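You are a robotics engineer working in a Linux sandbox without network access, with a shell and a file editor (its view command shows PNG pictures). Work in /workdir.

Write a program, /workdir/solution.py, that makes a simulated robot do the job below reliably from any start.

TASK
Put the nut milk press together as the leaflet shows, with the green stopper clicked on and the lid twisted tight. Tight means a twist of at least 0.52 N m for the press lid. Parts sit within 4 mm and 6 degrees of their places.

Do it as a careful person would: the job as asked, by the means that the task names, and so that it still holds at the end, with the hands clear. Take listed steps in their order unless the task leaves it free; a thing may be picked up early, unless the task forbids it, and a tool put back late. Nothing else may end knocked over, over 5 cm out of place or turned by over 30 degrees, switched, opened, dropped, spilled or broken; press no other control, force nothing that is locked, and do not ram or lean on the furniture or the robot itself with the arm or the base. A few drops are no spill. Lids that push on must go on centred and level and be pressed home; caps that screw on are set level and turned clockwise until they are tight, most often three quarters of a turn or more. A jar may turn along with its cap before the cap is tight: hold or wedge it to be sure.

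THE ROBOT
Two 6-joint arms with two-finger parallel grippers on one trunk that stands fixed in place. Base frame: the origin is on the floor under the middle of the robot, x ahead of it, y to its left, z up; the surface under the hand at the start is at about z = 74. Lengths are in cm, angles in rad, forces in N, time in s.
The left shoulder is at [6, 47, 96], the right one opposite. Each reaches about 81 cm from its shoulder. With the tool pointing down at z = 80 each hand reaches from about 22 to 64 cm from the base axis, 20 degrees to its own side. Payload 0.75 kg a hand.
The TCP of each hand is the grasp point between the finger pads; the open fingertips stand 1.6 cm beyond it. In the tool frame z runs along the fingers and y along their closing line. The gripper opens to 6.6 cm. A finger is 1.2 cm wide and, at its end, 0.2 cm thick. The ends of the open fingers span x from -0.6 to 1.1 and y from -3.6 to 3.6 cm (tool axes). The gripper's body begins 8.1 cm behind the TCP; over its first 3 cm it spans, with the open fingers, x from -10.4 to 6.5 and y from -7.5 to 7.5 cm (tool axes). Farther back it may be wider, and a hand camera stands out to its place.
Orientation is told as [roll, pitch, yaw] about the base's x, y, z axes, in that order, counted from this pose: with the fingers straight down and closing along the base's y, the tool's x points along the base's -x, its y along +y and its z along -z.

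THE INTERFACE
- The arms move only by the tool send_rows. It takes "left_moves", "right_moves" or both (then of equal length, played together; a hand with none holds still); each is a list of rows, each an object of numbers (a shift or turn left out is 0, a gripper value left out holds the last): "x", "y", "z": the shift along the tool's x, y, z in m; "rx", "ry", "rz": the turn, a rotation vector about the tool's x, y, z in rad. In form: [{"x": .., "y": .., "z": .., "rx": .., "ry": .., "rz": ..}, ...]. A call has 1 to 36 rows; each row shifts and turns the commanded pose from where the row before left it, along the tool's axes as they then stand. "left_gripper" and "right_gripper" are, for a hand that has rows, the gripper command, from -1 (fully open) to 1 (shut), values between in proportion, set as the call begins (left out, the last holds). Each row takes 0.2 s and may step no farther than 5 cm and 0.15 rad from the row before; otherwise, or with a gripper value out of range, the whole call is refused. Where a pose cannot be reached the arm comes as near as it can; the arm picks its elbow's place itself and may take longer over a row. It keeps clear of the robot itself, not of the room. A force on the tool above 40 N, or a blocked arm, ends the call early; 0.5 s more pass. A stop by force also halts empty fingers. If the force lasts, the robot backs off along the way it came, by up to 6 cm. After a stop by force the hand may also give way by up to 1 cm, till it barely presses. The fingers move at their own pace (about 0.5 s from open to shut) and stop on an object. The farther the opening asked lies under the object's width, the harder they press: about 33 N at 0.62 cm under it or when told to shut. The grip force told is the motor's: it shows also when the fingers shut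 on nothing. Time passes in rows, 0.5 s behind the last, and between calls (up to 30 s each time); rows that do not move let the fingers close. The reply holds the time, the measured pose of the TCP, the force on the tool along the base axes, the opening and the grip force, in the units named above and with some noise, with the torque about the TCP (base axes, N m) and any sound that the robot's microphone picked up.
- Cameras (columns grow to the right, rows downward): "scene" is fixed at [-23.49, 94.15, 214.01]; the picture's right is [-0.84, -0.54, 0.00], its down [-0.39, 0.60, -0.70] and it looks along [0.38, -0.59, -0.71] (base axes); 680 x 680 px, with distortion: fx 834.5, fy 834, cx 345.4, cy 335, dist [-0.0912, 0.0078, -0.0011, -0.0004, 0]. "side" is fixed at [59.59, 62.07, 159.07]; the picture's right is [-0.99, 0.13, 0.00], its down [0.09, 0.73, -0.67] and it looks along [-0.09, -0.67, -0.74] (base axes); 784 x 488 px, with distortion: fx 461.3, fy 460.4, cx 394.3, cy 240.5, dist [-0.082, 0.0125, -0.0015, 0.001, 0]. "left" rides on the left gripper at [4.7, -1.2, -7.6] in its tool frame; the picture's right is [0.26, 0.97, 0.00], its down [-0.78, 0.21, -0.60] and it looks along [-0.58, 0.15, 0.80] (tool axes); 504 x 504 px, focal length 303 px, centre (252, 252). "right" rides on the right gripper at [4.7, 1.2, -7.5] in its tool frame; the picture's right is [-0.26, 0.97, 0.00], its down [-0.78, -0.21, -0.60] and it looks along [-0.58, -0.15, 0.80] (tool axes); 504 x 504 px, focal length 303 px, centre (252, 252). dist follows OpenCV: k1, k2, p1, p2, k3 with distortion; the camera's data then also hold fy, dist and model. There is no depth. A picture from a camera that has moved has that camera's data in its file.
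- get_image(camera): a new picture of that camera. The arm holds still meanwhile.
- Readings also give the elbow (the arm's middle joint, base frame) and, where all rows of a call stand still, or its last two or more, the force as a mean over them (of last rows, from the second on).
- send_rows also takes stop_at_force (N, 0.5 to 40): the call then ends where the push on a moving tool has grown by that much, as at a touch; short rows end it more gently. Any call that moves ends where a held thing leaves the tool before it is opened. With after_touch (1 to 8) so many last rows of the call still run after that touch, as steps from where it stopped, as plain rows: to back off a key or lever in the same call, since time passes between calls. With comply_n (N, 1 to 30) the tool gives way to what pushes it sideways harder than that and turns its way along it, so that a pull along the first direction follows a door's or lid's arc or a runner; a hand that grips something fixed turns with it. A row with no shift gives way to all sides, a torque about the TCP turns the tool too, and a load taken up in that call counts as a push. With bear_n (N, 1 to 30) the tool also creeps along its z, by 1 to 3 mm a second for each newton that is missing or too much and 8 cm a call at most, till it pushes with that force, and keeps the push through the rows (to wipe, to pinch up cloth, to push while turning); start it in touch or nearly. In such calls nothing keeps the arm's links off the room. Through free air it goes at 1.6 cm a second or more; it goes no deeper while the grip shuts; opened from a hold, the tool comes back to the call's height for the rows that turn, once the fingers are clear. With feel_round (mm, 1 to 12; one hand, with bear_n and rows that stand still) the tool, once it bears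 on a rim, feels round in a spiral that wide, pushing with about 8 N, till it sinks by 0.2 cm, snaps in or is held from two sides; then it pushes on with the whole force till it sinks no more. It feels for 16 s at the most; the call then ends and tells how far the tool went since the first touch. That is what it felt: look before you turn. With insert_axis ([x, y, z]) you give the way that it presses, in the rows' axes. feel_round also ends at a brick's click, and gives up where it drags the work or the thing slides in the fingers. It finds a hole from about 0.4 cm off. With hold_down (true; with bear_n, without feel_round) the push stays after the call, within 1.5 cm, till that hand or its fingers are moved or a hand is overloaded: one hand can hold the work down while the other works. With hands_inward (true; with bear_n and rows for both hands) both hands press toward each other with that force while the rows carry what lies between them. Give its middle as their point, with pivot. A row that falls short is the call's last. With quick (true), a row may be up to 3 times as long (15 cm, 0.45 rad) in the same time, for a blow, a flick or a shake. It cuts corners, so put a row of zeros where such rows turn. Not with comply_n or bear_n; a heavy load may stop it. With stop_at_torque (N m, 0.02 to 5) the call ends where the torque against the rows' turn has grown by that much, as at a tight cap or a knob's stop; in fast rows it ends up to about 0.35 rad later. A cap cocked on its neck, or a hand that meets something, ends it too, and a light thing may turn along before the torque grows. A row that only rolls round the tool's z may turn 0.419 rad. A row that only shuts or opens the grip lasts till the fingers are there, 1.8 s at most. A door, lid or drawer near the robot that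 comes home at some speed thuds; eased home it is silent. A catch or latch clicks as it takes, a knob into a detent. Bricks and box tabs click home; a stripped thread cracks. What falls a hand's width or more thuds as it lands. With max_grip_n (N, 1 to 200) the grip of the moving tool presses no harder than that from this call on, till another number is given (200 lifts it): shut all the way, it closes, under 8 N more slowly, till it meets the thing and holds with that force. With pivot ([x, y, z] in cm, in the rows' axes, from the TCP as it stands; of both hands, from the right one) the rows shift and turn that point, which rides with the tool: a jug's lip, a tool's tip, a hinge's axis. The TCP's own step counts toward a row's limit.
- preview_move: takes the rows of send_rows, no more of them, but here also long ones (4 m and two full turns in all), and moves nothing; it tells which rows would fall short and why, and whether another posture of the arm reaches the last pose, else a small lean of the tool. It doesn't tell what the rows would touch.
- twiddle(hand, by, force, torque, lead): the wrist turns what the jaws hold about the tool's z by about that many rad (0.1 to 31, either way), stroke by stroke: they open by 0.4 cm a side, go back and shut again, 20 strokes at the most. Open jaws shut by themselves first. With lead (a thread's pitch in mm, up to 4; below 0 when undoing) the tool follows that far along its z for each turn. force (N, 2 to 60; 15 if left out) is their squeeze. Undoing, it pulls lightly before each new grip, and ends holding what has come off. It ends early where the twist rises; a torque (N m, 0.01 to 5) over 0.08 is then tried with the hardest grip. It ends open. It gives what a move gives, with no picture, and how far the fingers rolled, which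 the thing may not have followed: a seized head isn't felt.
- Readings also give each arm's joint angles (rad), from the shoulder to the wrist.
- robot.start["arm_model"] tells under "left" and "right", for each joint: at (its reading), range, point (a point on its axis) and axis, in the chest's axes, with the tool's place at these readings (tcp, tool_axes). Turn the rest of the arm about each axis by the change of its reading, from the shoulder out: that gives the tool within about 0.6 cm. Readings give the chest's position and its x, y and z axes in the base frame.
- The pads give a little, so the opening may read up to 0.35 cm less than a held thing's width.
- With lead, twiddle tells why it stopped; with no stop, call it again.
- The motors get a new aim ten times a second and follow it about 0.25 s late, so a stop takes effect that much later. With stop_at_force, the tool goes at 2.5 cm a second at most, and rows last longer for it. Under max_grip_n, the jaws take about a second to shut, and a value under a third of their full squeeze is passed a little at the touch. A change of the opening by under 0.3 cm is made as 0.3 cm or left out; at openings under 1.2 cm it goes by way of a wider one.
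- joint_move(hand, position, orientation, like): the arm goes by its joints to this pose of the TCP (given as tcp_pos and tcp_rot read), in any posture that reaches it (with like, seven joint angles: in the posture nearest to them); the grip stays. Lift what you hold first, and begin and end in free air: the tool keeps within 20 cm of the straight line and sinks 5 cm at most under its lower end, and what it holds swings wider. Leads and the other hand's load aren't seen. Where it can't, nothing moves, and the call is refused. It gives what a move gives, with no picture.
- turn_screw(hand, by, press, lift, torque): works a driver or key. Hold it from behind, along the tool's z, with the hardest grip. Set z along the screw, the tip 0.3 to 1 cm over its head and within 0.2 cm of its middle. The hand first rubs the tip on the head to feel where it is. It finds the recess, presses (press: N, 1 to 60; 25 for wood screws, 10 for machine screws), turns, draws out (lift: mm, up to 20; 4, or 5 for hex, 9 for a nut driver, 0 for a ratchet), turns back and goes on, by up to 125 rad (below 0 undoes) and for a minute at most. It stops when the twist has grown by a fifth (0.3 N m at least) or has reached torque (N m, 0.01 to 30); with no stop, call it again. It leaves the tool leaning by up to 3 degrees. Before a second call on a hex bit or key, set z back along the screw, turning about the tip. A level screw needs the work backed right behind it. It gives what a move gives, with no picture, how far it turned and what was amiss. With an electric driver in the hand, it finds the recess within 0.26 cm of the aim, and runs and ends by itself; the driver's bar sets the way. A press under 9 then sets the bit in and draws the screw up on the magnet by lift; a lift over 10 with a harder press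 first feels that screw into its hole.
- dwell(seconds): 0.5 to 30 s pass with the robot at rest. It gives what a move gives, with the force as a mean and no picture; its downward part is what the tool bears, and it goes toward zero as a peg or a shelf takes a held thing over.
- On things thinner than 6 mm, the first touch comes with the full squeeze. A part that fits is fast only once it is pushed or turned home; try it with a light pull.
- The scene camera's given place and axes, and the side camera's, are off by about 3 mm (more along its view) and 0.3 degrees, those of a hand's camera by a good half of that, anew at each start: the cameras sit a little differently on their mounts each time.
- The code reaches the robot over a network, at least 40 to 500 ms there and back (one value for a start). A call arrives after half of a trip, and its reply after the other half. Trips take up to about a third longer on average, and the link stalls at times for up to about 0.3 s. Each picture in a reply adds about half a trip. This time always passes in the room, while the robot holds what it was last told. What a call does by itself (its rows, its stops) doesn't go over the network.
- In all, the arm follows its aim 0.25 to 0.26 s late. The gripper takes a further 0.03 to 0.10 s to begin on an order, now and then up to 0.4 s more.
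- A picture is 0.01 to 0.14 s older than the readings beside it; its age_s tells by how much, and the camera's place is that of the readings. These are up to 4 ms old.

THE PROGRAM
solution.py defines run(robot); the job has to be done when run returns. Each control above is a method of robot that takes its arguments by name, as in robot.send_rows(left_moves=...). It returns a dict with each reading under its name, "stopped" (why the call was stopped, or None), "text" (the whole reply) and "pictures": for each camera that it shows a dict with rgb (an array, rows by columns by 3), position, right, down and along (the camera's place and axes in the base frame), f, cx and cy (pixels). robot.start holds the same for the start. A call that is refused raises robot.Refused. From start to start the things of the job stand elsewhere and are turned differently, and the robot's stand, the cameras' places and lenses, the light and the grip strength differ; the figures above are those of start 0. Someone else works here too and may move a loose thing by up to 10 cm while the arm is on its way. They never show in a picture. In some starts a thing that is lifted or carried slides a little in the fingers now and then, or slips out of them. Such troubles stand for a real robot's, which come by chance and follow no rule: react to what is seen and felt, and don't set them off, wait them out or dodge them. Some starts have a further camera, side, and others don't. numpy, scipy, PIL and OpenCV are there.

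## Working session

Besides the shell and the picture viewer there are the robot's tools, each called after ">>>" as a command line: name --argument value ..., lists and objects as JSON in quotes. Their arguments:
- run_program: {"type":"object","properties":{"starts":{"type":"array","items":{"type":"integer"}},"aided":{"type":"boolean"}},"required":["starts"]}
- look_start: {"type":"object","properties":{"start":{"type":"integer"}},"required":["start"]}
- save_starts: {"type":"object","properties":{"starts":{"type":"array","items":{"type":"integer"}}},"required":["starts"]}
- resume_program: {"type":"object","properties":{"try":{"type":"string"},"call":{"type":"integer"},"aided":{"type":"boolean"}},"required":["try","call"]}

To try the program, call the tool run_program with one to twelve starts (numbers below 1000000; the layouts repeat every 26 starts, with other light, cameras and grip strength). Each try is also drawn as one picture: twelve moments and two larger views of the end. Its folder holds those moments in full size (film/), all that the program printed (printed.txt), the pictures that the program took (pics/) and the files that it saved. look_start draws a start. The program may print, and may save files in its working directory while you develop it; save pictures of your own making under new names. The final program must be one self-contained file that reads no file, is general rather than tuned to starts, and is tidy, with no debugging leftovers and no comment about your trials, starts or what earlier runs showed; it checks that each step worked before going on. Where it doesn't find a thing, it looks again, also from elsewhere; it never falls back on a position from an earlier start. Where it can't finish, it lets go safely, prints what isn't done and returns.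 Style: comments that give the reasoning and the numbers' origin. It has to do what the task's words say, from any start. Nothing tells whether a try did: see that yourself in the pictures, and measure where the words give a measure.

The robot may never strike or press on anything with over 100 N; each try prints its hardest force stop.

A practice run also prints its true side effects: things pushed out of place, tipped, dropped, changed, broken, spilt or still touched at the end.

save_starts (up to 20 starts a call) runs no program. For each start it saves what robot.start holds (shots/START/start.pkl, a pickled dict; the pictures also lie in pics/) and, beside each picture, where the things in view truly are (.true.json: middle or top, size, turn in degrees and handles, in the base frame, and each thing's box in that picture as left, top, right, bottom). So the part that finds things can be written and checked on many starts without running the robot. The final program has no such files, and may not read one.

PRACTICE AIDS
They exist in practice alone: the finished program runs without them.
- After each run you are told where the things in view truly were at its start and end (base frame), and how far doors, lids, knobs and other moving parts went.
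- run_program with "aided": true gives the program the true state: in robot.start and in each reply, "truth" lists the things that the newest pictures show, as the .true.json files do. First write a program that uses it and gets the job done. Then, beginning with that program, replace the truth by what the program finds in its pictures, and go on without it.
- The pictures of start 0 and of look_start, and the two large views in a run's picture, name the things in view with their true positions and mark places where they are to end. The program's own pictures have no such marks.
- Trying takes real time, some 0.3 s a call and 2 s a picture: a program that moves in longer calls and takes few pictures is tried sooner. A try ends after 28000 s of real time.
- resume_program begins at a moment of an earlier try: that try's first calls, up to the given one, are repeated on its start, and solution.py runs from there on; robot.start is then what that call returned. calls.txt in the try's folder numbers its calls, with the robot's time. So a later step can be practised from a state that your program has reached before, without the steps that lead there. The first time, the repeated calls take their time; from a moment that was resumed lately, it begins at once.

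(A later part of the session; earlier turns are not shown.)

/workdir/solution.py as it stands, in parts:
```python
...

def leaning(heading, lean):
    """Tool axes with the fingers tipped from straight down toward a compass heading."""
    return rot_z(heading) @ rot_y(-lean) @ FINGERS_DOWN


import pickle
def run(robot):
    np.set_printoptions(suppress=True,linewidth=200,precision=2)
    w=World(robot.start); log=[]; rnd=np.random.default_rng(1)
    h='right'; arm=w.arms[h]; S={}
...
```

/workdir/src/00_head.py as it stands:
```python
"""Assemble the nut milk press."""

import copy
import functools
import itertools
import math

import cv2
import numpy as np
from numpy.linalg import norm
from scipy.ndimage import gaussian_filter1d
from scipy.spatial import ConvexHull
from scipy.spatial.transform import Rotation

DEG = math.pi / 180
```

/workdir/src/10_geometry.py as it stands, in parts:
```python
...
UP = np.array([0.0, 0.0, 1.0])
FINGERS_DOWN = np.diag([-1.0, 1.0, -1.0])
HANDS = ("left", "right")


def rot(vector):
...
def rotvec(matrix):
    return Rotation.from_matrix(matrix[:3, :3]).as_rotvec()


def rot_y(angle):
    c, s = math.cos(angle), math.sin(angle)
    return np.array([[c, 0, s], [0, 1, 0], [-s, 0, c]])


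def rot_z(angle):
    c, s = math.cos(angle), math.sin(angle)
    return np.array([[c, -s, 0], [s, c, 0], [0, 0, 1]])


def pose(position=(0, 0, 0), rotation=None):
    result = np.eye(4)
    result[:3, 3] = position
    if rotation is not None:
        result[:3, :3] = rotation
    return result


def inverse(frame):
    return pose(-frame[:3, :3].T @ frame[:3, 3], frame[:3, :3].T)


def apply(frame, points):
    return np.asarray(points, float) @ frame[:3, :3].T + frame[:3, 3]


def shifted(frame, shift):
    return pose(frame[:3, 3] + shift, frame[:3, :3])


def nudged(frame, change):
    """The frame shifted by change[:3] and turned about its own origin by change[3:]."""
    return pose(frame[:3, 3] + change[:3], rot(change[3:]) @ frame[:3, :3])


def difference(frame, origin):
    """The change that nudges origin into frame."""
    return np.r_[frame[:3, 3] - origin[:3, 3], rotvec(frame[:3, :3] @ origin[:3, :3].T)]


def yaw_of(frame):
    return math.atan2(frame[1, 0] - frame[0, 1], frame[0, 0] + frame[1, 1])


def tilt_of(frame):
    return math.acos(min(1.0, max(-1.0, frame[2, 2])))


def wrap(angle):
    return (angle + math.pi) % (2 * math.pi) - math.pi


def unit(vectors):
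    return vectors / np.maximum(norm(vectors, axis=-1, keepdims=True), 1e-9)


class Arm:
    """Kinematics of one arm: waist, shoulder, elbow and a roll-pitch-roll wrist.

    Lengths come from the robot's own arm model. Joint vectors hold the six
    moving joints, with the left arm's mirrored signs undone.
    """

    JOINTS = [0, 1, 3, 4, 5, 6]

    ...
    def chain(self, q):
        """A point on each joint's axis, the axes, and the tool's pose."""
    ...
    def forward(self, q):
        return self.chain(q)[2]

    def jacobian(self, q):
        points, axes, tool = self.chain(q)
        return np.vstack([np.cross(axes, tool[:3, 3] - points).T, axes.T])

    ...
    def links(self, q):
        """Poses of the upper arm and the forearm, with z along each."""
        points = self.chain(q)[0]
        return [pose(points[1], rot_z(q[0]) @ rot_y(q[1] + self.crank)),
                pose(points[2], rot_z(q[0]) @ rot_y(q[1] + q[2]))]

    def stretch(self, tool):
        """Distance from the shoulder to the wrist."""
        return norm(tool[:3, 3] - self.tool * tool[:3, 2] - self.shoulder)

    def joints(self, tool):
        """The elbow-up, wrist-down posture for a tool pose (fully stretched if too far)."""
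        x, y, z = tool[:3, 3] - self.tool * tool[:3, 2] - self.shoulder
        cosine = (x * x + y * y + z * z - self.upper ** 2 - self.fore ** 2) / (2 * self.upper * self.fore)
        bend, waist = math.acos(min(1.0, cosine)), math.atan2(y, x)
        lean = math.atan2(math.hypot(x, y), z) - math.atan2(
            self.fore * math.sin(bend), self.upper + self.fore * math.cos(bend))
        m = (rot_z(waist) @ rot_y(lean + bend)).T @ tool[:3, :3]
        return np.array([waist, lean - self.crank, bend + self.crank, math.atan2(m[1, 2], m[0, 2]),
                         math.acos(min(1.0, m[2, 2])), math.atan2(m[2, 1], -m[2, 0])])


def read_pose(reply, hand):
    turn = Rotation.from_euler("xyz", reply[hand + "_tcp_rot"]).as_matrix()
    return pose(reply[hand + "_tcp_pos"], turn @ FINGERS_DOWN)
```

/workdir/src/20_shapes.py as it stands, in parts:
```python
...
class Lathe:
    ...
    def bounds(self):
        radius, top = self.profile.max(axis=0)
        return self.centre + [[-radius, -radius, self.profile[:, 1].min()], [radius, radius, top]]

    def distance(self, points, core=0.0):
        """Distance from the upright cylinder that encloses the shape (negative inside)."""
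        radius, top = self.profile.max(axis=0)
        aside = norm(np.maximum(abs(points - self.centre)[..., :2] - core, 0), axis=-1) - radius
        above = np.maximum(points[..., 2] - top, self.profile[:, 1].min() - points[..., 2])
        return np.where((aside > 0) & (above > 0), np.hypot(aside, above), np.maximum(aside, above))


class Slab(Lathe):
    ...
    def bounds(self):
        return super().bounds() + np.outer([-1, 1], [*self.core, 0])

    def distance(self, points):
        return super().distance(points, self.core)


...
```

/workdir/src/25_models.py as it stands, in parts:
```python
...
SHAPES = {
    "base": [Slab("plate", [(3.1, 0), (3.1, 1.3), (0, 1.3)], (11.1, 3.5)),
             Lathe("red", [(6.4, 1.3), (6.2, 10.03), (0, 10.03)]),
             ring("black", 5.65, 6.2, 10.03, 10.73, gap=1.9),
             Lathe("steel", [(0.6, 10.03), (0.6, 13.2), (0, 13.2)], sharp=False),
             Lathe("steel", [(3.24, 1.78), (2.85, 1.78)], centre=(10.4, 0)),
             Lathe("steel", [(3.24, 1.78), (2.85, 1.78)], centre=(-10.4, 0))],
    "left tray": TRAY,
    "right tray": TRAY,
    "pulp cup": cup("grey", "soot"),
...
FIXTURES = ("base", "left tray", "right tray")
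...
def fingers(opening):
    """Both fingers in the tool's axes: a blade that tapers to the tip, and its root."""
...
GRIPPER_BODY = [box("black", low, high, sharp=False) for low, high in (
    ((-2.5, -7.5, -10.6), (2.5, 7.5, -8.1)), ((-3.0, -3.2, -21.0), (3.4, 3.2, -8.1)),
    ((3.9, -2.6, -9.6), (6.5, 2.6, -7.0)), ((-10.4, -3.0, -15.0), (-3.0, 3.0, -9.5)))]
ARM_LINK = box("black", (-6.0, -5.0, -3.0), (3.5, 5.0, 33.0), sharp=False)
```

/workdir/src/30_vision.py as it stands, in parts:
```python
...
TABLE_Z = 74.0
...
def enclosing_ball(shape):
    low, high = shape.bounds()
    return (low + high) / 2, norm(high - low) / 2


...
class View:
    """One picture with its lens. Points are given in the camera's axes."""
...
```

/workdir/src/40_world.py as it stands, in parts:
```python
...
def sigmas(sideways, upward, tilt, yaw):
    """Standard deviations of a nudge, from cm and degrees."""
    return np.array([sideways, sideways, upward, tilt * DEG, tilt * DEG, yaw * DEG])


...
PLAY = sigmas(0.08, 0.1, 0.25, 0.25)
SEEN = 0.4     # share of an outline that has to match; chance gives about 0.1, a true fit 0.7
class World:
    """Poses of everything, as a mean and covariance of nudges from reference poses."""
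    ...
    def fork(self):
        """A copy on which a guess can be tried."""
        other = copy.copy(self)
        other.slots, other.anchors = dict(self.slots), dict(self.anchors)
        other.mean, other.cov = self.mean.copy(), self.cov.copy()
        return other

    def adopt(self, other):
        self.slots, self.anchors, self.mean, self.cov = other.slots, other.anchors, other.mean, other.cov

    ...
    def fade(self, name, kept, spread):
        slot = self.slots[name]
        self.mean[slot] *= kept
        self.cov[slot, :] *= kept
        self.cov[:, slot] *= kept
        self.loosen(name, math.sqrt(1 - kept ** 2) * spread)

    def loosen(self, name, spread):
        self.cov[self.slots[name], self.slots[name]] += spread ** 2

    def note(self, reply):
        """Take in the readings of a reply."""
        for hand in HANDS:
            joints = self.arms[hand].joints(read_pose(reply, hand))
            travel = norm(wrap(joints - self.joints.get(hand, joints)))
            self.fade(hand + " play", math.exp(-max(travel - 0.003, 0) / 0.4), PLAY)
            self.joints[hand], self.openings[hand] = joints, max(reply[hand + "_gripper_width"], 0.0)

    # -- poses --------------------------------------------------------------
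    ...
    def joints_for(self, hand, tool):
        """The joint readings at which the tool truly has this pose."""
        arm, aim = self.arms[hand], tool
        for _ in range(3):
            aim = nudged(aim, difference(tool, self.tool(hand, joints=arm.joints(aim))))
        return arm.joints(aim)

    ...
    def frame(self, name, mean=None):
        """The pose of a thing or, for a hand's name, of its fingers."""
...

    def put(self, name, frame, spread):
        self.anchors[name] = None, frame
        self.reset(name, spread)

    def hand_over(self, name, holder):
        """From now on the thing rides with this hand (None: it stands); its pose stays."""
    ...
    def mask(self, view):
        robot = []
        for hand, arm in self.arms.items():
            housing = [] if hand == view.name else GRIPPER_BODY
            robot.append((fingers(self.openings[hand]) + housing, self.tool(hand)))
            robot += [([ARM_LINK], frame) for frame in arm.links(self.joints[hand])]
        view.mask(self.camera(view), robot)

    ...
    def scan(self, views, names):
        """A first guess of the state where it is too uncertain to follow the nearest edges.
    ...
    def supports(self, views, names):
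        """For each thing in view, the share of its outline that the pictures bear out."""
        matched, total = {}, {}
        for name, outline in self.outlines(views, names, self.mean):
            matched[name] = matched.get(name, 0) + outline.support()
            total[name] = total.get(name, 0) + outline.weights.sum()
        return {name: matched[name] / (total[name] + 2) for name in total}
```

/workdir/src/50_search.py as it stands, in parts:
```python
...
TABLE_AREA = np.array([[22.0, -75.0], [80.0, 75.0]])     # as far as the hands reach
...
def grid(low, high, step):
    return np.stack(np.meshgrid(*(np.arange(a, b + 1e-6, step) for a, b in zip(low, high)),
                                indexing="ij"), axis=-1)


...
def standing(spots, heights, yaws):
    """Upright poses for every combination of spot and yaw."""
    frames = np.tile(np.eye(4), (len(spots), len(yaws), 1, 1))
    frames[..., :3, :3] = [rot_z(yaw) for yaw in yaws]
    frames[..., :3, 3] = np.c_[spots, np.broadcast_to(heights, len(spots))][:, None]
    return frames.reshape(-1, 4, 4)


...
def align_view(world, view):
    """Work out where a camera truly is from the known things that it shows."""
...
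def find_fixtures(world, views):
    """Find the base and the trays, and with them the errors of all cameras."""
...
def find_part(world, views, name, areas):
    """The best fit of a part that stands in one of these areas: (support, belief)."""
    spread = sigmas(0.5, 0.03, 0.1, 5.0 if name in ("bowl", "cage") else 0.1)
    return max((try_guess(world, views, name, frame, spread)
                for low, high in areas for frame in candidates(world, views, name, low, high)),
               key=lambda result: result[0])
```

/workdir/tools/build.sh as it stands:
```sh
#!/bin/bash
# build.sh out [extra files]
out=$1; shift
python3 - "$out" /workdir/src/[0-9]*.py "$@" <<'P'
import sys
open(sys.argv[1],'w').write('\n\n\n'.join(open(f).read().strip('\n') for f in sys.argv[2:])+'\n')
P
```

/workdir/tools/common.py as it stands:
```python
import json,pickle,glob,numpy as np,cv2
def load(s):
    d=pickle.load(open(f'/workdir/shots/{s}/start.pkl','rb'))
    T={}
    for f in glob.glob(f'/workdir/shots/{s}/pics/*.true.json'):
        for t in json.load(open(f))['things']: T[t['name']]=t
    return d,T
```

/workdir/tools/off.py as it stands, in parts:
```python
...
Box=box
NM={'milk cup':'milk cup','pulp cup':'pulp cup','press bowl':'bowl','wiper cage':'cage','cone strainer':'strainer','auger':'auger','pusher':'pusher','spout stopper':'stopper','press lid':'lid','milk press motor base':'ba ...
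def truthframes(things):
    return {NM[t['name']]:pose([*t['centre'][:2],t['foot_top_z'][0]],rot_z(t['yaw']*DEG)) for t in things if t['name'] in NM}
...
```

```bash
cd /workdir && export OMP_NUM_THREADS=1 OPENBLAS_NUM_THREADS=1 && cat > /tmp/k2.py <<'E'
import sys; sys.path.insert(0,'/workdir/tools')
from off import *
st,L=pickle.load(open('runs/005_start0/log.pkl','rb')); w=World(st); arm=w.arms['right']; h='right'
pq=pc=None
for e in L:
    tag,C,r=e[:3]; q=arm.joints(read_pose(r,h)); qc=arm.joints(C); qj=np.array(r[h+'_joint angles'])[Arm.JOINTS]
    J=arm.jacobian(q); tau=J[:3].T@np.array(r[h+'_force'])/100+J[3:].T@np.array(r[h+'_torque'])
    if pq is not None: print(tag[:5],r['time'],'dc',(qc-pc)/DEG,'dq',(q-pq)/DEG,'lag',(q-qc)/DEG,*(() if tag=='settle' else ('tau',tau)),[k[:60] for k in r if k not in st])
    pq,pc=q,qc
E
python3 /tmp/k2.py | sed 's/  */ /g'
```

```text
settl 3.2 dc [ 0.37 -2.52 0.93 0.36 -2.29 0.56] dq [ 0.31 -0.44 0. 0.45 -2.25 0.22] lag [-0.09 2.47 -0.13 -0.08 0.63 -0.29] ["right joints allow a turn about the tool's z of"]
settl 4.5 dc [-0.24 2.16 0.09 0. -0.23 0.13] dq [-0.01 0.07 0.47 -0.08 -0.83 0.54] lag [ 0.14 0.38 0.25 -0.16 0.03 0.12] ["right joints allow a turn about the tool's z of"]
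settl 5.7 dc [ 0. 0.04 -1.09 0. 0.73 -0.33] dq [-0.04 0.18 -0.51 0.02 0.51 -0.03] lag [ 0.1 0.52 0.83 -0.15 -0.2 0.42] ["right joints allow a turn about the tool's z of"]
settl 7.0 dc [ 0.22 -2.11 0.86 -0. 0. -0.22] dq [-0. -0.31 0.05 0.09 0.62 -0.56] lag [-0.12 2.31 0.02 -0.06 0.42 0.08] ["right joints allow a turn about the tool's z of"]
settl 8.2 dc [-0.65 3.37 -4.68 -0.8 4.72 -0.55] dq [-0.42 1.35 -3.73 -0.59 4.19 -0.53] lag [ 0.11 0.29 0.97 0.15 -0.1 0.1 ] ["right joints allow a turn about the tool's z of"]
settl 9.5 dc [ 0.25 0.13 -0.06 -0. -0.38 0. ] dq [ 0.01 0.27 -0.32 -0.13 -0.07 -0.01] lag [-0.13 0.43 0.71 0.02 0.21 0.09] ["right joints allow a turn about the tool's z of"]
settl 10.7 dc [ 0. -2.03 0.89 -0. -0. 0. ] dq [-0.01 -0.23 0.37 0.14 0.03 -0.09] lag [-0.14 2.24 0.2 0.16 0.24 -0. ] ["right joints allow a turn about the tool's z of"]
settl 12.0 dc [ 0.01 1.98 -0.73 -0. -0. 0.14] dq [ 0.05 0.07 -0.33 -0.21 -0.2 0.07] lag [-0.1 0.33 0.6 -0.05 0.03 -0.08] ["right joints allow a turn about the tool's z of"]
settl 13.3 dc [ 0.76 -3.57 4.74 -0.91 -4.14 1.36] dq [ 0.53 -1.21 3.73 -0.34 -3.55 0.82] lag [-0.33 2.68 -0.42 0.52 0.62 -0.62] ["right joints allow a turn about the tool's z of"]
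settl 14.5 dc [ 0.16 -0.3 0.4 -0.27 -0.3 0.4 ] dq [ 0.28 -0.53 0.78 -0.49 -0.49 0.3 ] lag [-0.21 2.46 -0.04 0.3 0.43 -0.72] ["right joints allow a turn about the tool's z of"]
settl 15.8 dc [-0.38 2.21 -0.9 0.49 0. 0.19] dq [ 0.05 0.2 0.19 -0.29 -0.27 1.06] lag [ 0.22 0.45 1.05 -0.49 0.17 0.15] ["right joints allow a turn about the tool's z of"]
settl 17.1 dc [-0.07 -2.14 -0.28 0.28 0.62 -0.75] dq [-0.06 -0.16 -0.76 0.31 0.86 -0.29] lag [ 0.23 2.43 0.57 -0.46 0.4 0.62] ["right joints allow a turn about the tool's z of"]
settl 18.4 dc [-0.75 -0.45 0.71 1.71 1.36 -2.88] dq [-0.93 -0.81 0.68 1.86 0.62 -3.33] lag [ 0.05 2.07 0.54 -0.31 -0.34 0.17] ["right joints allow a turn about the tool's z of"]
settl 19.6 dc [ 0.45 2.02 -0.78 -0.76 0.4 0.55] dq [ 0.12 0.07 0.16 -0.18 0.28 0.1 ] lag [-0.27 0.12 1.47 0.27 -0.47 -0.28] ["right joints allow a turn about the tool's z of"]
settl 20.8 dc [ 0.03 0.21 -0.56 0. 0.21 0.14] dq [ 0.02 0.32 -0.77 -0.02 0.44 0.03] lag [-0.29 0.23 1.26 0.25 -0.23 -0.39] ["right joints allow a turn about the tool's z of"]
settl 22.1 dc [ 0.02 -1.97 0. 0. -0.83 0.11] dq [ 0.05 0.02 -0.54 -0.12 -0.4 0.14] lag [-0.25 2.22 0.73 0.13 0.19 -0.36] ["right joints allow a turn about the tool's z of"]
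settl 23.3 dc [ 0. 3.88 -2.78 -0.47 0.97 0.09] dq [ 0.2 2.02 -2.41 -0.46 0.6 0.53] lag [-0.05 0.37 1.1 0.14 -0.17 0.07] ["right joints allow a turn about the tool's z of"]
settl 24.6 dc [-0.35 -2.01 0.91 0.63 -0.55 -0.61] dq [-0.14 -0.11 0.26 0.48 -0.37 -0.81] lag [ 0.16 2.27 0.44 -0.01 0.01 -0.13] ["right joints allow a turn about the tool's z of"]
settl 25.9 dc [-0.04 -0.02 -0.8 -0.53 0.48 0.31] dq [-0.11 -0.13 -0.16 -0.42 0.21 0.16] lag [ 0.1 2.16 1.08 0.1 -0.26 -0.28] ["right joints allow a turn about the tool's z of"]
settl 27.1 dc [ 0.4 1.94 0.73 0. -0. 0.16] dq [ 0.22 -0.02 0.17 -0.19 0.08 0.38] lag [-0.08 0.2 0.52 -0.09 -0.18 -0.06] ["right joints allow a turn about the tool's z of"]
settl 28.4 dc [-1.05 -3.69 3. 2.28 -1.36 -0.97] dq [-0.95 -1.8 3.01 2.2 -1.27 -0.79] lag [ 0.02 2.09 0.52 -0.17 -0.09 0.12] ["right joints allow a turn about the tool's z of"]
settl 29.6 dc [ 0.25 1.92 0. 0. 0.33 -0.09] dq [ 0.08 -0. 0.62 0.15 0.14 -0.32] lag [-0.16 0.16 1.14 -0.02 -0.27 -0.12] ["right joints allow a turn about the tool's z of"]
settl 30.9 dc [-0. 0.05 -0.61 0. 0. 0.18] dq [ 0.11 0.01 -0.19 0.1 0.02 0.08] lag [-0.05 0.12 1.56 0.08 -0.26 -0.22] ["right joints allow a turn about the tool's z of"]
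settl 32.1 dc [-0.18 0.04 -0.33 -0.24 0. 0.08] dq [ 0.02 0.24 -0.89 -0.43 0.28 0.53] lag [ 0.15 0.32 0.99 -0.11 0.03 0.22] ["right joints allow a turn about the tool's z of"]
settl 33.4 dc [ 1.3 0.36 -0.65 -2.02 1.51 1.36] dq [ 1.04 0.22 -0.39 -1.64 1.08 1.08] lag [-0.11 0.18 1.25 0.27 -0.4 -0.06] ["right joints allow a turn about the tool's z of"]
settl 34.6 dc [-0.27 0.06 -0.09 -0.22 0.1 0.11] dq [-0. 0.13 -0.27 -0.45 0.41 0.02] lag [ 0.16 0.24 1.08 0.05 -0.09 -0.16] ["right joints allow a turn about the tool's z of"]
settl 35.9 dc [-0.03 -1.91 0.7 0.34 -0.32 0.1 ] dq [-0.11 0.18 -0.34 0.31 0.11 0.21] lag [ 0.08 2.33 0.04 0.02 0.34 -0.05] ["right joints allow a turn about the tool's z of"]
settl 37.1 dc [ 0.27 -0.16 0.33 -0.24 -0.27 0. ] dq [ 0.02 -0.5 0.97 -0.31 -0.71 0.14] lag [-0.17 1.99 0.68 -0.04 -0.1 0.1 ] ["right joints allow a turn about the tool's z of"]
settl 38.4 dc [-0.98 2.06 -1.37 1.12 -0.22 -0.73] dq [-0.84 0.39 -1.16 1.35 -0.16 -0.99] lag [-0.03 0.32 0.9 0.19 -0.05 -0.16] ["right joints allow a turn about the tool's z of"]
settl 39.7 dc [ 0.25 -1.84 0.59 -0.03 -0. 0.01] dq [ 0.2 -0.09 0.15 -0.4 0.22 0.36] lag [-0.08 2.08 0.46 -0.19 0.17 0.18] ["right joints allow a turn about the tool's z of"]
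settl 41.0 dc [-0.16 0. 0.05 -0.13 0.03 0.07] dq [-0.01 -0.09 0.19 0.06 -0.22 -0.1 ] lag [ 0.07 1.99 0.59 0. -0.08 0.02] ["right joints allow a turn about the tool's z of"]
settl 42.2 dc [-0.04 1.78 -0.49 0.08 0. -0.11] dq [-0.05 -0. -0.01 0.18 -0.1 -0.05] lag [ 0.06 0.21 1.07 0.1 -0.18 0.08] ["right joints allow a turn about the tool's z of"]
dwell 46.1 dc [0. 0. 0. 0. 0. 0.] dq [ 0.02 0.02 0.07 -0.15 -0.1 0.11] lag [ 0.08 0.23 1.15 -0.06 -0.28 0.18] tau [ 0.19 -0.02 0. 0.07 0.06 0.01] ['left_mean force', 'right_mean force']
dwell 50.0 dc [0. 0. 0. 0. 0. 0.] dq [-0.02 -0.01 0.09 0.02 -0.08 -0.03] lag [ 0.06 0.22 1.24 -0.04 -0.37 0.15] tau [-0.17 0.62 0.84 -0.03 0.5 -0.01] ['left_mean force', 'right_mean force']
dwell 53.8 dc [0. 0. 0. 0. 0. 0.] dq [-0.01 0.02 0. 0.01 -0.02 -0.01] lag [ 0.05 0.24 1.24 -0.03 -0.39 0.14] tau [ 0.34 0.13 0.38 0.06 0.28 -0. ] ['left_mean force', 'right_mean force']
go 56.1 dc [17.71 -4.69 11.26 -2.27 9.62 4.61] dq [ 9.52 -3.36 9.77 -2.47 4.85 3.24] lag [-8.13 1.57 -0.25 -0.24 -5.16 -1.23] tau [-1.62 0.25 -0.95 -0.23 -0.84 0.09] ['right hand out of reach, approached as far as the arm can', "right joints allow a turn about the tool's z of"]
go 58.5 dc [ 0. 9.64 13.12 -0.21 -22.76 0.34] dq [ 1.42 9.91 8.5 0.1 -19.67 -0.4 ] lag [-6.71 1.84 -4.87 0.07 -2.08 -1.96] tau [ 0.18 -0.82 -0.65 0.06 -0.19 0.01] ["right joints allow a turn about the tool's z of"]
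press 59.8 dc [ 0. 1. 0.29 -0.02 -1.28 0.03] dq [ 0.01 1.2 0.07 -0.03 -0.98 0.04] lag [-6.7 2.04 -5.08 0.07 -1.78 -1.95] tau [-0.08 -0.4 0.04 -0.03 0.16 -0.01] ["right joints allow a turn about the tool's z of"]
press 61.0 dc [ 0. 1.03 0.22 -0.02 -1.25 0.03] dq [ 0.01 1.28 -0.07 -0.03 -1.21 0.04] lag [-6.69 2.29 -5.37 0.06 -1.74 -1.94] tau [-0.41 -0.15 0.34 -0.05 0.31 0.02] ["right joints allow a turn about the tool's z of"]
press 62.3 dc [ 0. 1.07 0.15 -0.02 -1.22 0.03] dq [-0.03 1.11 0.02 -0. -0.84 -0.02] lag [-6.72 2.33 -5.5 0.08 -1.36 -1.99] tau [ 0.04 -0.62 0.43 -0.01 0.48 -0.03] ["right joints allow a turn about the tool's z of"]
press 63.6 dc [ 0. 1.1 0.08 -0.02 -1.19 0.03] dq [ 0.01 1.14 -0.09 -0.03 -1.05 0.04] lag [-6.71 2.37 -5.68 0.08 -1.23 -1.98] tau [ 0.04 -0.2 0.78 -0. 0.62 -0.01] ["right joints allow a turn about the tool's z of"]
press 64.8 dc [ 0. 1.14 0.02 -0.02 -1.15 0.03] dq [ 0.01 1.45 -0.58 -0.03 -0.76 0.04] lag [-6.7 2.69 -6.27 0.08 -0.84 -1.97] tau [-0.32 0.07 1. -0.04 0.7 0.02] ["right joints allow a turn about the tool's z of"]
press 66.0 dc [ 0. 1.17 -0.05 -0.03 -1.12 0.03] dq [-0. 0.72 -0.63 -0.11 -0.88 0.82] lag [-6.7 2.24 -6.86 -0. -0.59 -1.18] tau [ 0.14 -5.8 -0.58 -0.36 0.74 0.17] ["right joints allow a turn about the tool's z of"]
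press 67.3 dc [ 0. 1.2 -0.12 -0.03 -1.08 0.03] dq [ 0.05 0.62 -0.97 -0.12 -0.91 0.21] lag [-6.64 1.65 -7.71 -0.1 -0.42 -1. ] tau [ 0.1 -9.39 -2.4 -0.51 0.35 0.18] ["right joints allow a turn about the tool's z of"]
side 68.5 dc [-1.14 -0.06 0.13 0.72 -0.08 -1.68] dq [-0.06 -0.02 -0. 0.54 -0.09 -0.46] lag [-5.56 1.69 -7.84 -0.28 -0.44 0.22] tau [ 0.65 -10.51 -3.53 -0.6 -0.09 0.26] ["right joints allow a turn about the tool's z of"]
side 69.8 dc [-1.15 -0.03 0.06 0.73 -0.03 -1.69] dq [-0.13 -0.08 0.01 1.14 0.07 -0.92] lag [-4.54 1.64 -7.89 0.13 -0.34 0.98] tau [ 2.6 -10.58 -2.78 -0.23 0.29 0.41] ["right joints allow a turn about the tool's z of"]
side 71.0 dc [ 1.15 0.03 -0.06 -0.73 0.03 1.69] dq [ 0.11 0.01 0.02 -0.59 -0.03 0.44] lag [-5.58 1.62 -7.81 0.27 -0.4 -0.26] tau [ 1.52 -8.59 -2.58 -0.12 -0.01 0.36] ["right joints allow a turn about the tool's z of"]
side 72.3 dc [ 1.14 0.06 -0.13 -0.72 0.08 1.68] dq [ 0.12 0.05 0.11 -0.86 -0.28 0.27] lag [-6.61 1.61 -7.56 0.13 -0.76 -1.67] tau [ 0.78 -8.5 -2.88 -0.25 -0.12 0.2 ] ["right joints allow a turn about the tool's z of"]
side 73.6 dc [ 1.14 0.09 -0.2 -0.72 0.12 1.67] dq [ 0.13 0.12 -0.11 -1.16 -0.01 0.84] lag [-7.62 1.64 -7.47 -0.32 -0.89 -2.51] tau [-0.64 -7.8 -3.44 -0.57 -0.53 -0.04] ["right joints allow a turn about the tool's z of"]
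side 74.8 dc [ 1.14 0.13 -0.27 -0.71 0.17 1.66] dq [ 0.15 0.07 -0.01 -1.12 -0.04 0.88] lag [-8.62 1.58 -7.22 -0.73 -1.1 -3.29] tau [-1.81 -7.41 -3.32 -0.76 -0.37 -0.17] ["right joints allow a turn about the tool's z of"]
side 76.1 dc [-1.14 -0.13 0.27 0.71 -0.17 -1.66] dq [-0.08 0.01 -0.05 0.52 -0.02 -0.31] lag [-7.56 1.71 -7.53 -0.92 -0.95 -1.93] tau [-0.96 -9.61 -3.86 -0.79 -0.4 -0.07] ["right joints allow a turn about the tool's z of"]
side 77.3 dc [-1.14 -0.09 0.2 0.72 -0.12 -1.67] dq [-0.15 -0.13 0.18 1.17 -0.24 -0.87] lag [-6.57 1.68 -7.55 -0.46 -1.06 -1.13] tau [ 0.31 -10.07 -3.37 -0.58 -0.17 0.06] ["right joints allow a turn about the tool's z of"]
go 79.4 dc [ 0. -7.7 -0.6 0.17 8.3 -0.21] dq [-0.09 -5.38 1.96 0.49 6.84 -1.14] lag [-6.66 4. -4.99 -0.14 -2.52 -2.07] tau [-0.21 0.88 -0.52 -0.08 -0.66 -0.02] ["right joints allow a turn about the tool's z of"]
stop 82.9 dc [ 0. 11.49 -0.16 -0.25 -11.33 0.31] dq [-0.05 4.53 -0.85 0.03 -4.71 0.14] lag [-6.71 -2.96 -5.68 0.14 4.1 -2.24] tau [ 0.47 -1.04 -0.29 -0.02 -0.01 -0.02] ["right joints allow a turn about the tool's z of", 'stopped in row 13 (right hand)']
after 84.9 dc [ 0. -7.29 0.9 0.16 6.39 -0.19] dq [-0.03 -5.8 0.67 0.15 6.22 -0.26] lag [-6.73 -1.47 -5.91 0.13 3.93 -2.3 ] tau [-0.17 0.72 -0.45 -0.06 -0.58 -0.02] ["right joints allow a turn about the tool's z of"]
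after 87.0 dc [ 0. 4.74 -0.33 -0.11 -4.41 0.13] dq [ 0.02 2.61 0.31 -0.05 -4.06 0.2 ] lag [-6.71 -3.59 -5.28 0.19 4.27 -2.23] tau [ 0.18 -0.4 0.5 0.05 0.49 0. ] ["right joints allow a turn about the tool's z of"]
bear 89.5 dc [0. 0. 0. 0. 0. 0.] dq [ 0.06 3.48 -1.22 -0.45 -3.8 1.55] lag [-6.65 -0.11 -6.49 -0.25 0.48 -0.68] tau [-0.02 -7.89 -1.61 -0.43 0.56 0.19] ['left_mean force', 'right_mean force', "right joints allow a turn about the tool's z of"]
after 91.5 dc [ 0. -8.94 -0.41 0.19 9.35 -0.24] dq [ 0. -6.11 0.79 0.3 7.84 -1.31] lag [-6.65 2.71 -5.29 -0.15 -1.04 -1.75] tau [-0.29 0.75 -0.65 -0.07 -0.7 0. ] ["right joints allow a turn about the tool's z of"]
```

```bash
cd /workdir && export OMP_NUM_THREADS=1 OPENBLAS_NUM_THREADS=1 && cat > /tmp/k3.py <<'E'
import sys; sys.path.insert(0,'/workdir/tools')
from off import *
L=pickle.load(open('runs/004_start9/log.pkl','rb')); w=World(L[0][2]); h='right'; arm=w.arms[h]
pq=pc=None
for k,a,r in L:
    if k in('go','step') and a[0]==h:
        C=pose(a[1],a[2]); q=arm.joints(read_pose(r,h)); qc=arm.joints(C)
        if pq is not None and (k=='step' or abs(qc-pc).max()<1e-6): print(k,r['time'],'%.2f'%((qc-pc)[1]/DEG),'lag',(q-qc)/DEG,'cart',difference(read_pose(r,h),C)/[1,1,1,DEG,DEG,DEG])
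        pq,pc=q,qc
E
python3 /tmp/k3.py | sed 's/  */ /g'
```

```text
go 82.2 0.00 lag [ 0.3 -0.06 0.82 -0.08 0.49 0.04] cart [-0.42 -0.01 -0.69 -0.42 1.12 0.09]
go 83.9 0.00 lag [ 0. 0.05 0.79 0.71 0.17 -0.65] cart [-0.35 -0.01 -0.71 -0.11 1.13 0.16]
go 85.5 0.00 lag [-0. 0.04 0.74 0.32 0.22 -0.47] cart [-0.32 -0.07 -0.65 -0.34 1.01 0.12]
go 87.2 0.00 lag [-0.13 0.11 0.63 0.21 0.29 -0.31] cart [-0.27 -0.16 -0.62 -0.34 1.01 -0.11]
go 88.7 0.00 lag [ 0. 0.07 0.63 -0.64 0.25 0.44] cart [-0.23 -0.19 -0.53 -0.52 0.72 -0.21]
go 90.2 0.00 lag [-0.03 0.06 0.64 -0.53 0.15 0.51] cart [-0.22 -0.18 -0.52 -0.33 0.67 -0.28]
step 109.5 0.25 lag [-0.04 0.33 1.23 -0.15 0.07 -0. ] cart [-0.28 -0.37 -1.31 -1.21 1.11 -0.02]
step 110.3 0.25 lag [-0.16 0.33 1.26 -0.22 -0.11 0.02] cart [-0.15 -0.46 -1.29 -1.15 0.96 -0.15]
step 111.0 0.25 lag [-0.18 0.13 1.46 -0.33 -0.37 0.11] cart [-0.11 -0.5 -1.15 -1.01 0.72 -0.22]
step 111.8 0.25 lag [-0.29 0.65 0.58 0.11 0.35 -0.18] cart [-0.03 -0.45 -1.27 -1.08 1.17 -0.16]
step 112.6 0.25 lag [-0.23 0.44 0.81 0.03 0.18 -0.14] cart [-0.08 -0.43 -1.16 -1.02 1.02 -0.12]
step 113.4 0.25 lag [-0.11 0.42 1.03 -0.38 0.06 0.28] cart [-0.14 -0.43 -1.27 -1.18 0.97 -0.27]
step 114.2 0.25 lag [-0.15 0.58 0.76 -0.42 0.08 0.26] cart [-0.04 -0.42 -1.25 -1.17 0.86 -0.28]
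step 114.9 0.25 lag [-0.27 0.44 0.94 0.06 -0.1 0.06] cart [-0.02 -0.44 -1.18 -0.81 1. -0.33]
step 115.7 -0.25 lag [-0.18 1. 0.18 0.46 0.6 -0.58] cart [-0.13 -0.26 -1.43 -1.15 1.36 0.23]
step 116.5 -0.25 lag [ 0.01 1.24 -0.02 0.48 0.71 -0.53] cart [-0.26 -0.08 -1.59 -1.2 1.51 0.36]
step 117.3 -0.25 lag [ 0.14 1.47 -0.12 -0.11 0.49 -0.06] cart [-0.21 -0.01 -1.74 -1.36 1.24 0.21]
step 118.0 -0.25 lag [ 0.04 1.66 -0.01 0.41 0.34 -0.37] cart [-0.22 -0.01 -2.01 -1.22 1.58 0.27]
step 118.8 -0.25 lag [ 0.2 1.91 0.31 -0.03 0.03 -0.08] cart [-0.31 0.02 -2.47 -1.59 1.6 0.27]
step 119.6 -0.25 lag [ 0.13 2.12 0.11 0.16 0.17 -0.3 ] cart [-0.26 0.02 -2.6 -1.65 1.75 0.34]
step 120.4 -0.25 lag [ 0.2 2.38 -0.04 0.11 0.21 -0.28] cart [-0.28 0.09 -2.8 -1.77 1.84 0.4 ]
step 121.1 -0.25 lag [ 0.17 2.39 0.05 0.15 0.27 -0.4 ] cart [-0.3 0.04 -2.88 -1.89 1.93 0.45]
step 121.9 -0.25 lag [ 0.16 2.52 0.03 0.08 0.3 -0.42] cart [-0.29 0.02 -3.03 -2.05 1.99 0.48]
step 122.7 -0.25 lag [ 0.12 2.43 0.17 0.25 0. -0.6 ] cart [-0.25 0.05 -2.96 -1.83 1.85 0.54]
step 123.5 -0.25 lag [ 0.1 2.42 -0.01 0.35 0.17 -0.66] cart [-0.23 0.06 -2.85 -1.77 1.87 0.56]
step 124.3 -0.25 lag [ 0.21 2.32 0.14 0.11 0.27 -0.32] cart [-0.32 0.07 -2.86 -1.89 1.97 0.44]
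step 125.1 -0.25 lag [ 0.2 2.62 -0.2 0.03 0.46 -0.11] cart [-0.26 0.09 -3.01 -1.95 2.13 0.28]
step 125.9 -0.25 lag [ 0.09 2.6 -0.31 0.26 0.51 -0.39] cart [-0.19 0.06 -2.91 -1.85 2.11 0.35]
step 126.7 0.25 lag [-0.1 2.32 0.08 0.11 0.25 -0.09] cart [-0.06 -0.18 -2.82 -1.72 2.02 -0.05]
step 127.5 0.25 lag [-0.1 2.06 0.32 -0.36 0.01 0.42] cart [-0. -0.26 -2.64 -1.65 1.72 -0.36]
step 128.2 0.25 lag [-0.22 1.8 0.56 -0. 0.4 0.21] cart [-0.1 -0.44 -2.59 -1.74 2.14 -0.39]
step 129.0 0.25 lag [-0.18 1.44 0.88 -0.05 0. 0.12] cart [-0.12 -0.4 -2.32 -1.53 1.74 -0.26]
step 129.8 0.25 lag [-0.12 1.26 0.78 -0.24 0.02 0.33] cart [-0.11 -0.36 -2.04 -1.4 1.5 -0.33]
step 130.6 0.25 lag [-0.24 0.97 0.72 -0.12 0.26 0.11] cart [-0.06 -0.47 -1.72 -1.35 1.42 -0.31]
step 131.3 0.25 lag [-0.07 0.7 0.73 -0.48 0.31 0.54] cart [-0.13 -0.39 -1.43 -1.28 1.2 -0.42]
step 132.1 0.25 lag [-0.18 0.48 0.94 -0.36 0.18 0.25] cart [-0.09 -0.48 -1.29 -1.23 1.04 -0.32]
step 132.9 0.25 lag [-0.06 0.45 0.95 -0.49 0.05 0.37] cart [-0.14 -0.39 -1.24 -1.17 0.89 -0.28]
step 133.7 0.25 lag [-0.22 0.28 1.24 0.19 -0.21 -0.01] cart [-0.14 -0.42 -1.19 -0.75 1.08 -0.25]
step 134.4 -0.10 lag [-0.16 0.55 0.98 0.35 -0.06 -0.23] cart [-0.19 -0.31 -1.35 -0.85 1.22 -0.03]
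step 135.2 -0.10 lag [-0.14 0.6 0.96 0.62 -0.14 -0.48] cart [-0.22 -0.23 -1.38 -0.73 1.26 0.14]
step 136.0 -0.10 lag [-0.07 0.72 0.82 0.73 -0.05 -0.61] cart [-0.28 -0.14 -1.43 -0.76 1.32 0.29]
step 136.8 -0.10 lag [ 0.03 0.88 0.55 -0.06 -0.07 0.03] cart [-0.16 -0.13 -1.42 -0.96 0.98 0.01]
step 137.6 -0.10 lag [ 0.06 0.99 0.44 -0.04 -0. -0.11] cart [-0.18 -0.08 -1.48 -1.05 0.97 0.15]
step 138.3 -0.10 lag [ 0.16 1.09 0.36 -0.19 0.04 0.02] cart [-0.23 -0.01 -1.55 -1.14 0.97 0.18]
step 139.1 -0.10 lag [ 0.21 1.21 0.23 -0.12 0.1 -0.05] cart [-0.26 0.06 -1.61 -1.16 1.03 0.28]
step 139.9 -0.10 lag [ 0.23 1.31 0.1 -0.02 0.2 -0.18] cart [-0.28 0.1 -1.65 -1.19 1.09 0.37]
step 140.7 -0.10 lag [ 0.23 1.38 0.08 0.11 0.15 -0.21] cart [-0.28 0.14 -1.7 -1.1 1.17 0.37]
step 141.4 -0.10 lag [ 0.2 1.47 -0.03 0.24 0.35 -0.39] cart [-0.3 0.13 -1.77 -1.21 1.31 0.47]
step 142.2 -0.10 lag [ 0.17 1.51 -0.03 0.18 0.36 -0.25] cart [-0.26 0.08 -1.83 -1.23 1.38 0.34]
step 143.0 -0.10 lag [ 0.22 1.59 -0.07 0.24 0.5 -0.32] cart [-0.34 0.13 -1.91 -1.33 1.52 0.43]
step 143.8 -0.10 lag [ 0.26 1.75 0.06 -0.21 0.1 0.07] cart [-0.25 0.12 -2.11 -1.4 1.31 0.24]
step 144.6 -0.10 lag [ 0.32 1.82 0.03 -0.15 0.11 0.01] cart [-0.3 0.18 -2.17 -1.42 1.36 0.33]
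step 145.3 -0.10 lag [ 0.21 1.91 0.07 -0.03 0.21 -0.13] cart [-0.27 0.08 -2.33 -1.56 1.55 0.32]
step 146.1 -0.10 lag [ 0.24 2.02 -0.04 -0.12 0.28 -0.11] cart [-0.26 0.1 -2.39 -1.65 1.55 0.34]
step 146.9 0.75 lag [-0.22 1.23 0.77 -0.03 -0.2 -0.15] cart [-0.02 -0.37 -1.97 -1.31 1.25 -0.09]
step 147.7 -0.75 lag [ 0.27 1.98 0.06 -0.04 0.21 -0.23] cart [-0.31 0.13 -2.41 -1.65 1.55 0.45]
step 148.4 1.50 lag [-0.12 0.49 1.17 -0.11 -0.29 0.14] cart [-0.15 -0.35 -1.36 -0.94 0.99 -0.21]
step 149.2 -1.50 lag [ 0.09 2.01 0.27 0.36 0.09 -0.36] cart [-0.26 0.01 -2.57 -1.49 1.85 0.31]
step 150.0 0.00 lag [ 0.02 2.04 0.18 0.42 0.26 -0.46] cart [-0.23 -0.05 -2.58 -1.57 1.94 0.31]
step 150.8 0.00 lag [ 0.01 2.03 0.22 0.43 0.24 -0.47] cart [-0.23 -0.06 -2.58 -1.57 1.94 0.31]
```

```bash
cd /workdir && python3 - <<'E'
import re
def sub(f,a,b):
    s=open(f).read(); assert a in s,(f,a); open(f,'w').write(s.replace(a,b))
sub('src/00_head.py','import copy\n','import collections\nimport copy\n')
sub('src/10_geometry.py','''for a tool pose (fully stretched if too far)."""''','''for a tool pose (all but stretched if too far)."""''')
sub('src/10_geometry.py','bend, waist = math.acos(min(1.0, cosine)), math.atan2(y, x)','bend, waist = math.acos(min(0.97, cosine)), math.atan2(y, x)')
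sub('src/10_geometry.py','HANDS = ("left", "right")\n','HANDS = ("left", "right")\nOTHER = {"left": "right", "right": "left"}\n')
sub('src/10_geometry.py','''    def joints(self, tool):''','''    def bearing(self, point):
        return math.atan2(point[1] - self.shoulder[1], point[0] - self.shoulder[0])

    def joints(self, tool):''')
sub('src/10_geometry.py','''class Arm:''','''def leaning(heading, lean):
    """Tool axes with the fingers tipped from straight down toward a compass heading.

    The closing line stays level, so the pads still lie flat on upright walls.
    """
    return rot_z(heading) @ rot_y(-lean) @ FINGERS_DOWN


class Arm:''')
sub('src/40_world.py','''            joints = self.arms[hand].joints(read_pose(reply, hand))
            travel = norm(wrap(joints - self.joints.get(hand, joints)))
            self.fade(hand + " play", math.exp(-max(travel - 0.003, 0) / 0.4), PLAY)
            self.joints[hand], self.openings[hand] = joints, max(reply[hand + "_gripper_width"], 0.0)
''','''            self.note_pose(hand, read_pose(reply, hand))
            self.openings[hand] = max(reply[hand + "_gripper_width"], 0.0)

    def note_pose(self, hand, reading):
        joints = self.arms[hand].joints(reading)
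        travel = norm(wrap(joints - self.joints.get(hand, joints)))
        self.fade(hand + " play", math.exp(-max(travel - 0.003, 0) / 0.4), PLAY)
        self.joints[hand] = joints
''')
sub('src/40_world.py','''    def put(self, name, frame, spread):''','''    def held_by(self, hand):
        return next((name for name, (holder, _) in self.anchors.items() if holder == hand), None)

    def put(self, name, frame, spread):''')
E
cat > src/55_parts.py <<'E'
# ---------------------------------------------------------------------------
# The leaflet: which part goes where, in order, and how each is held
# ---------------------------------------------------------------------------

# parent, seat  the part's origin when it is home, in the axes of what carries it
# clear, mouth  heights over the seat at which it is free of everything, and at
#               which the close fit begins
# drop          height over the seat at which the fingers run out of room
# rim, height   where the fingertips meet the part (rim 0: across its middle)
# width         what is between them there
# keyed         whether its turn about the upright matters
Part = collections.namedtuple("Part", "parent seat clear mouth drop rim height width keyed")
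PARTS = {
    "pulp cup": Part("base", (-10.4, 0, 1.3), 0.5, 0.5, 0.0, 0.0, 6.0, 5.6, False),
    "milk cup": Part("base", (10.4, 0, 1.3), 0.5, 0.5, 0.0, 0.0, 6.0, 5.6, False),
    "bowl": Part("base", (0, 0, 10.03), 3.2, 0.7, 0.0, 5.365, 5.7, 0.25, True),
    "stopper": Part("bowl", (8.9, 0, 1.7), 0.9, 0.9, 0.0, 0.0, 1.35, 1.76, False),
    "cage": Part("bowl", (0, 0, 0.48), 6.5, 6.5, 1.6, 4.865, 5.7, 0.37, True),
    "strainer": Part("bowl", (0, 0, 0.48), 6.5, 2.7, 1.1, 4.6, 6.25, 0.93, False),
    "auger": Part("base", (0, 0, 10.83), 6.2, 2.4, 0.0, 0.0, 6.8, 1.6, False),
    "lid": Part("bowl", (0, 0, 5.97), 2.4, 1.05, 0.0, 0.0, 5.0, 5.9, False),
    "pusher": Part("lid", (0, 0, 3.0), 3.8, 3.8, 0.0, 0.0, 5.5, 2.0, False),
}
PAD = np.array([0.35, 0.0, 1.1])     # middle of a fingertip's last centimetre, in the tool's axes
WIDE_OPEN = 6.6
HOVER = 1.5                          # room under a carried part, for the arm's sag


class Trouble(Exception):
    """A step did not work out; the message says how."""


def upright(frame):
    return pose(frame[:3, 3], rot_z(yaw_of(frame)))


def seat_of(world, name):
    part = PARTS[name]
    return upright(world.frame(part.parent) @ pose(part.seat))


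def top_of(name):
    return max(shape.bounds()[1, 2] for shape in SHAPES[name])


def gape_for(name):
    """An opening that leaves 8 mm on either side of the part, if the gripper has that much."""
    return min(WIDE_OPEN, PARTS[name].width + 1.6)


def grasp_pose(name, frame, heading, lean, side):
    """The tool's pose on a part that has this pose; side picks one of the two rim spots."""
    part, axes = PARTS[name], leaning(heading - yaw_of(frame), lean)
    return frame @ pose(side * part.rim * axes[:, 1] + part.height * UP - axes @ PAD, axes)
E
cat > src/58_planning.py <<'E'
# ---------------------------------------------------------------------------
# Planning: room round the gripper, ways, grasps and viewpoints
# ---------------------------------------------------------------------------

LEANS = np.arange(10, 61, 5) * DEG
SWINGS = np.arange(-60, 61, 15) * DEG     # headings, counted from the arm's own bearing


@functools.lru_cache(maxsize=256)
def skin(shape):
    """Points all over a shape, dense enough to test it against parts of this size."""
    if isinstance(shape, Hull):
        pairs = np.array(list(itertools.combinations(shape.corners[:8], 2)))
        return np.unique(np.vstack([shape.corners, pairs.mean(axis=1)]).round(2), axis=0)
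    corners = np.vstack([shape.profile, shape.start + shape.step / 2])
    return np.unique([rot_z(angle) @ [radius, 0, height] + shape.centre for radius, height in corners
                      for angle in np.arange(12) * math.pi / 6], axis=0)


class Room:
    """What one hand has to keep clear of, with all that it carries."""

    def __init__(self, world, hand, opening, ignore=(), other_joints=None):
        self.points = np.vstack([skin(shape) for shape in fingers(round(opening, 1)) + GRIPPER_BODY])
        load = world.held_by(hand)
        if load and load not in ignore:
            in_hand = inverse(world.tool(hand)) @ world.frame(load)
            self.points = np.vstack([self.points] + [apply(in_hand, skin(shape)) for shape in SHAPES[load]])
        self.things = [(SHAPES[name], inverse(world.frame(name)), 0.0)
                       for name in world.anchors if name != load and name not in ignore]
        if other_joints is not None:
            # The robot refuses to bring its own parts closer than a centimetre or two.
            other = OTHER[hand]
            self.things.append((fingers(world.openings[other]) + GRIPPER_BODY,
                                inverse(world.tool(other, joints=other_joints)), 2.0))
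            self.things.append(([ARM_LINK], inverse(world.arms[other].links(other_joints)[1]), 2.0))

    def clearance(self, tool):
        points = apply(tool, self.points)
        least = min(5.0, points[:, 2].min() - TABLE_Z)
        for shapes, to_thing, margin in self.things:
            local = apply(to_thing, points)
            low, high = local.min(axis=0), local.max(axis=0)
            for shape in shapes:
                middle, radius = enclosing_ball(shape)
                if norm(np.clip(middle, low, high) - middle) < radius + least + margin:
                    least = min(least, shape.distance(local).min() - margin)
        return least


def strain(world, hand, tool):
    """How awkward a pose is for the arm: 0 if easy, infinite if out of its range.

    A nearly straight elbow or wrist is close to a singularity, where small
    corrections of the tool take large turns of the joints.
    """
    arm = world.arms[hand]
    if arm.stretch(tool) > arm.upper + arm.fore:
        return np.inf
    joints = world.joints_for(hand, tool)
    slack = arm.upper + arm.fore - arm.stretch(arm.forward(joints))
    spare = np.minimum(joints - arm.limits[:, 0], arm.limits[:, 1] - joints).min()
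    if slack < 1.5 or spare < 4 * DEG or joints[4] < 12 * DEG or abs(joints[3]) > 110 * DEG:
        return np.inf
    return 0.15 * max(0, 5 - slack) ** 2 + max(0, 2 - joints[4] / (14 * DEG)) + max(0, 1 - spare / (10 * DEG))


def grasp_cost(world, hand, room, tool, lift):
    """The cost of working at this pose and straight above it."""
    cost = strain(world, hand, tool) + strain(world, hand, shifted(tool, lift * UP))
    if cost == np.inf:
        return cost
    gap = min(room.clearance(tool), room.clearance(shifted(tool, 0.6 * lift * UP)))
    return cost / 2 + 4 * max(0, 1.2 - gap) ** 2 if gap > 0.1 else np.inf


def grasp_costs(world, hand, name, frame, lift, other_joints=None):
    """{(lean, side): {heading: cost}} of all ways for this hand to hold a part at this pose."""
    # Parts that nest are no obstacles to each other's fingertips: drop sees to those.
    nest = [other for other in world.anchors if other in PARTS
            and norm(world.frame(other)[:2, 3] - frame[:2, 3]) < 2]
    room = Room(world, hand, gape_for(name), [name, *nest], other_joints)
    bearing = round(world.arms[hand].bearing(frame[:3, 3]) / (15 * DEG)) * 15 * DEG
    result = collections.defaultdict(dict)
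    for lean, side, swing in itertools.product(LEANS, (1, -1) if PARTS[name].rim else (1,), SWINGS):
        cost = grasp_cost(world, hand, room, grasp_pose(name, frame, bearing + swing, lean, side), lift)
        if cost < np.inf:
            # The more the hand leans, the less its camera sees of what lies below.
            result[lean, side][bearing + swing] = cost + (lean / (42 * DEG)) ** 4 + lean + 0.5 * swing ** 2
    return result


Carry = collections.namedtuple("Carry", "cost hand heading lean side goal")


def plan_carry(world, hand, name, start, goal, lift, keyed):
    """The easiest grasp with which one hand takes a part from start to goal."""
    takes = grasp_costs(world, hand, name, start, 4.0)
    gives = grasp_costs(world, hand, name, goal, lift) if takes else {}
    best = Carry(np.inf, hand, 0.0, 0.0, 1, goal)
    for key in takes.keys() & gives.keys():
        for (taken, first), (given, second) in itertools.product(takes[key].items(), gives[key].items()):
            turn = wrap(yaw_of(start) + given - taken - yaw_of(goal))
            if first + second < best.cost and not (keyed and abs(turn) > 7.6 * DEG):
                best = Carry(first + second, hand, taken, *key, goal if keyed else goal @ pose(rotation=rot_z(turn)))
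    return best


def relay_spot(world, name):
    """A free place on the table that both hands reach with ease."""
    base = world.frame("base")
    wanted = np.array([base[0, 3] - 18, base[1, 3] / 3])
    spots = grid(wanted - [4, 14], wanted + [4, 14], 2.0).reshape(-1, 2)
    points = np.vstack([skin(shape) for shape in SHAPES[name]])

    def merit(frame):
        gap = min(shape.distance(apply(inverse(world.frame(other)) @ frame, points)).min()
                  for other in world.anchors if other != name for shape in SHAPES[other])
        return 10 * min(gap, 3.0) - norm(frame[:2, 3] - wanted)

    return max(standing(spots, TABLE_Z, [yaw_of(base)]), key=merit)


def plan_delivery(world, name, hands):
    """The next carry toward a part's seat, and whether it is the last.

    The press stands at the edge of both arms' reach. If the hand that can take
    the part cannot also seat it with ease, it sets it down for the other one.
    """
    part, start, seat = PARTS[name], world.frame(name), seat_of(world, name)
    spot, lift = relay_spot(world, name), part.clear + HOVER
    options = []
    for hand in hands:
        direct = plan_carry(world, hand, name, start, seat, lift, part.keyed)
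        options.append((direct.cost, direct, True))
    if min(option[0] for option in options) > 4:
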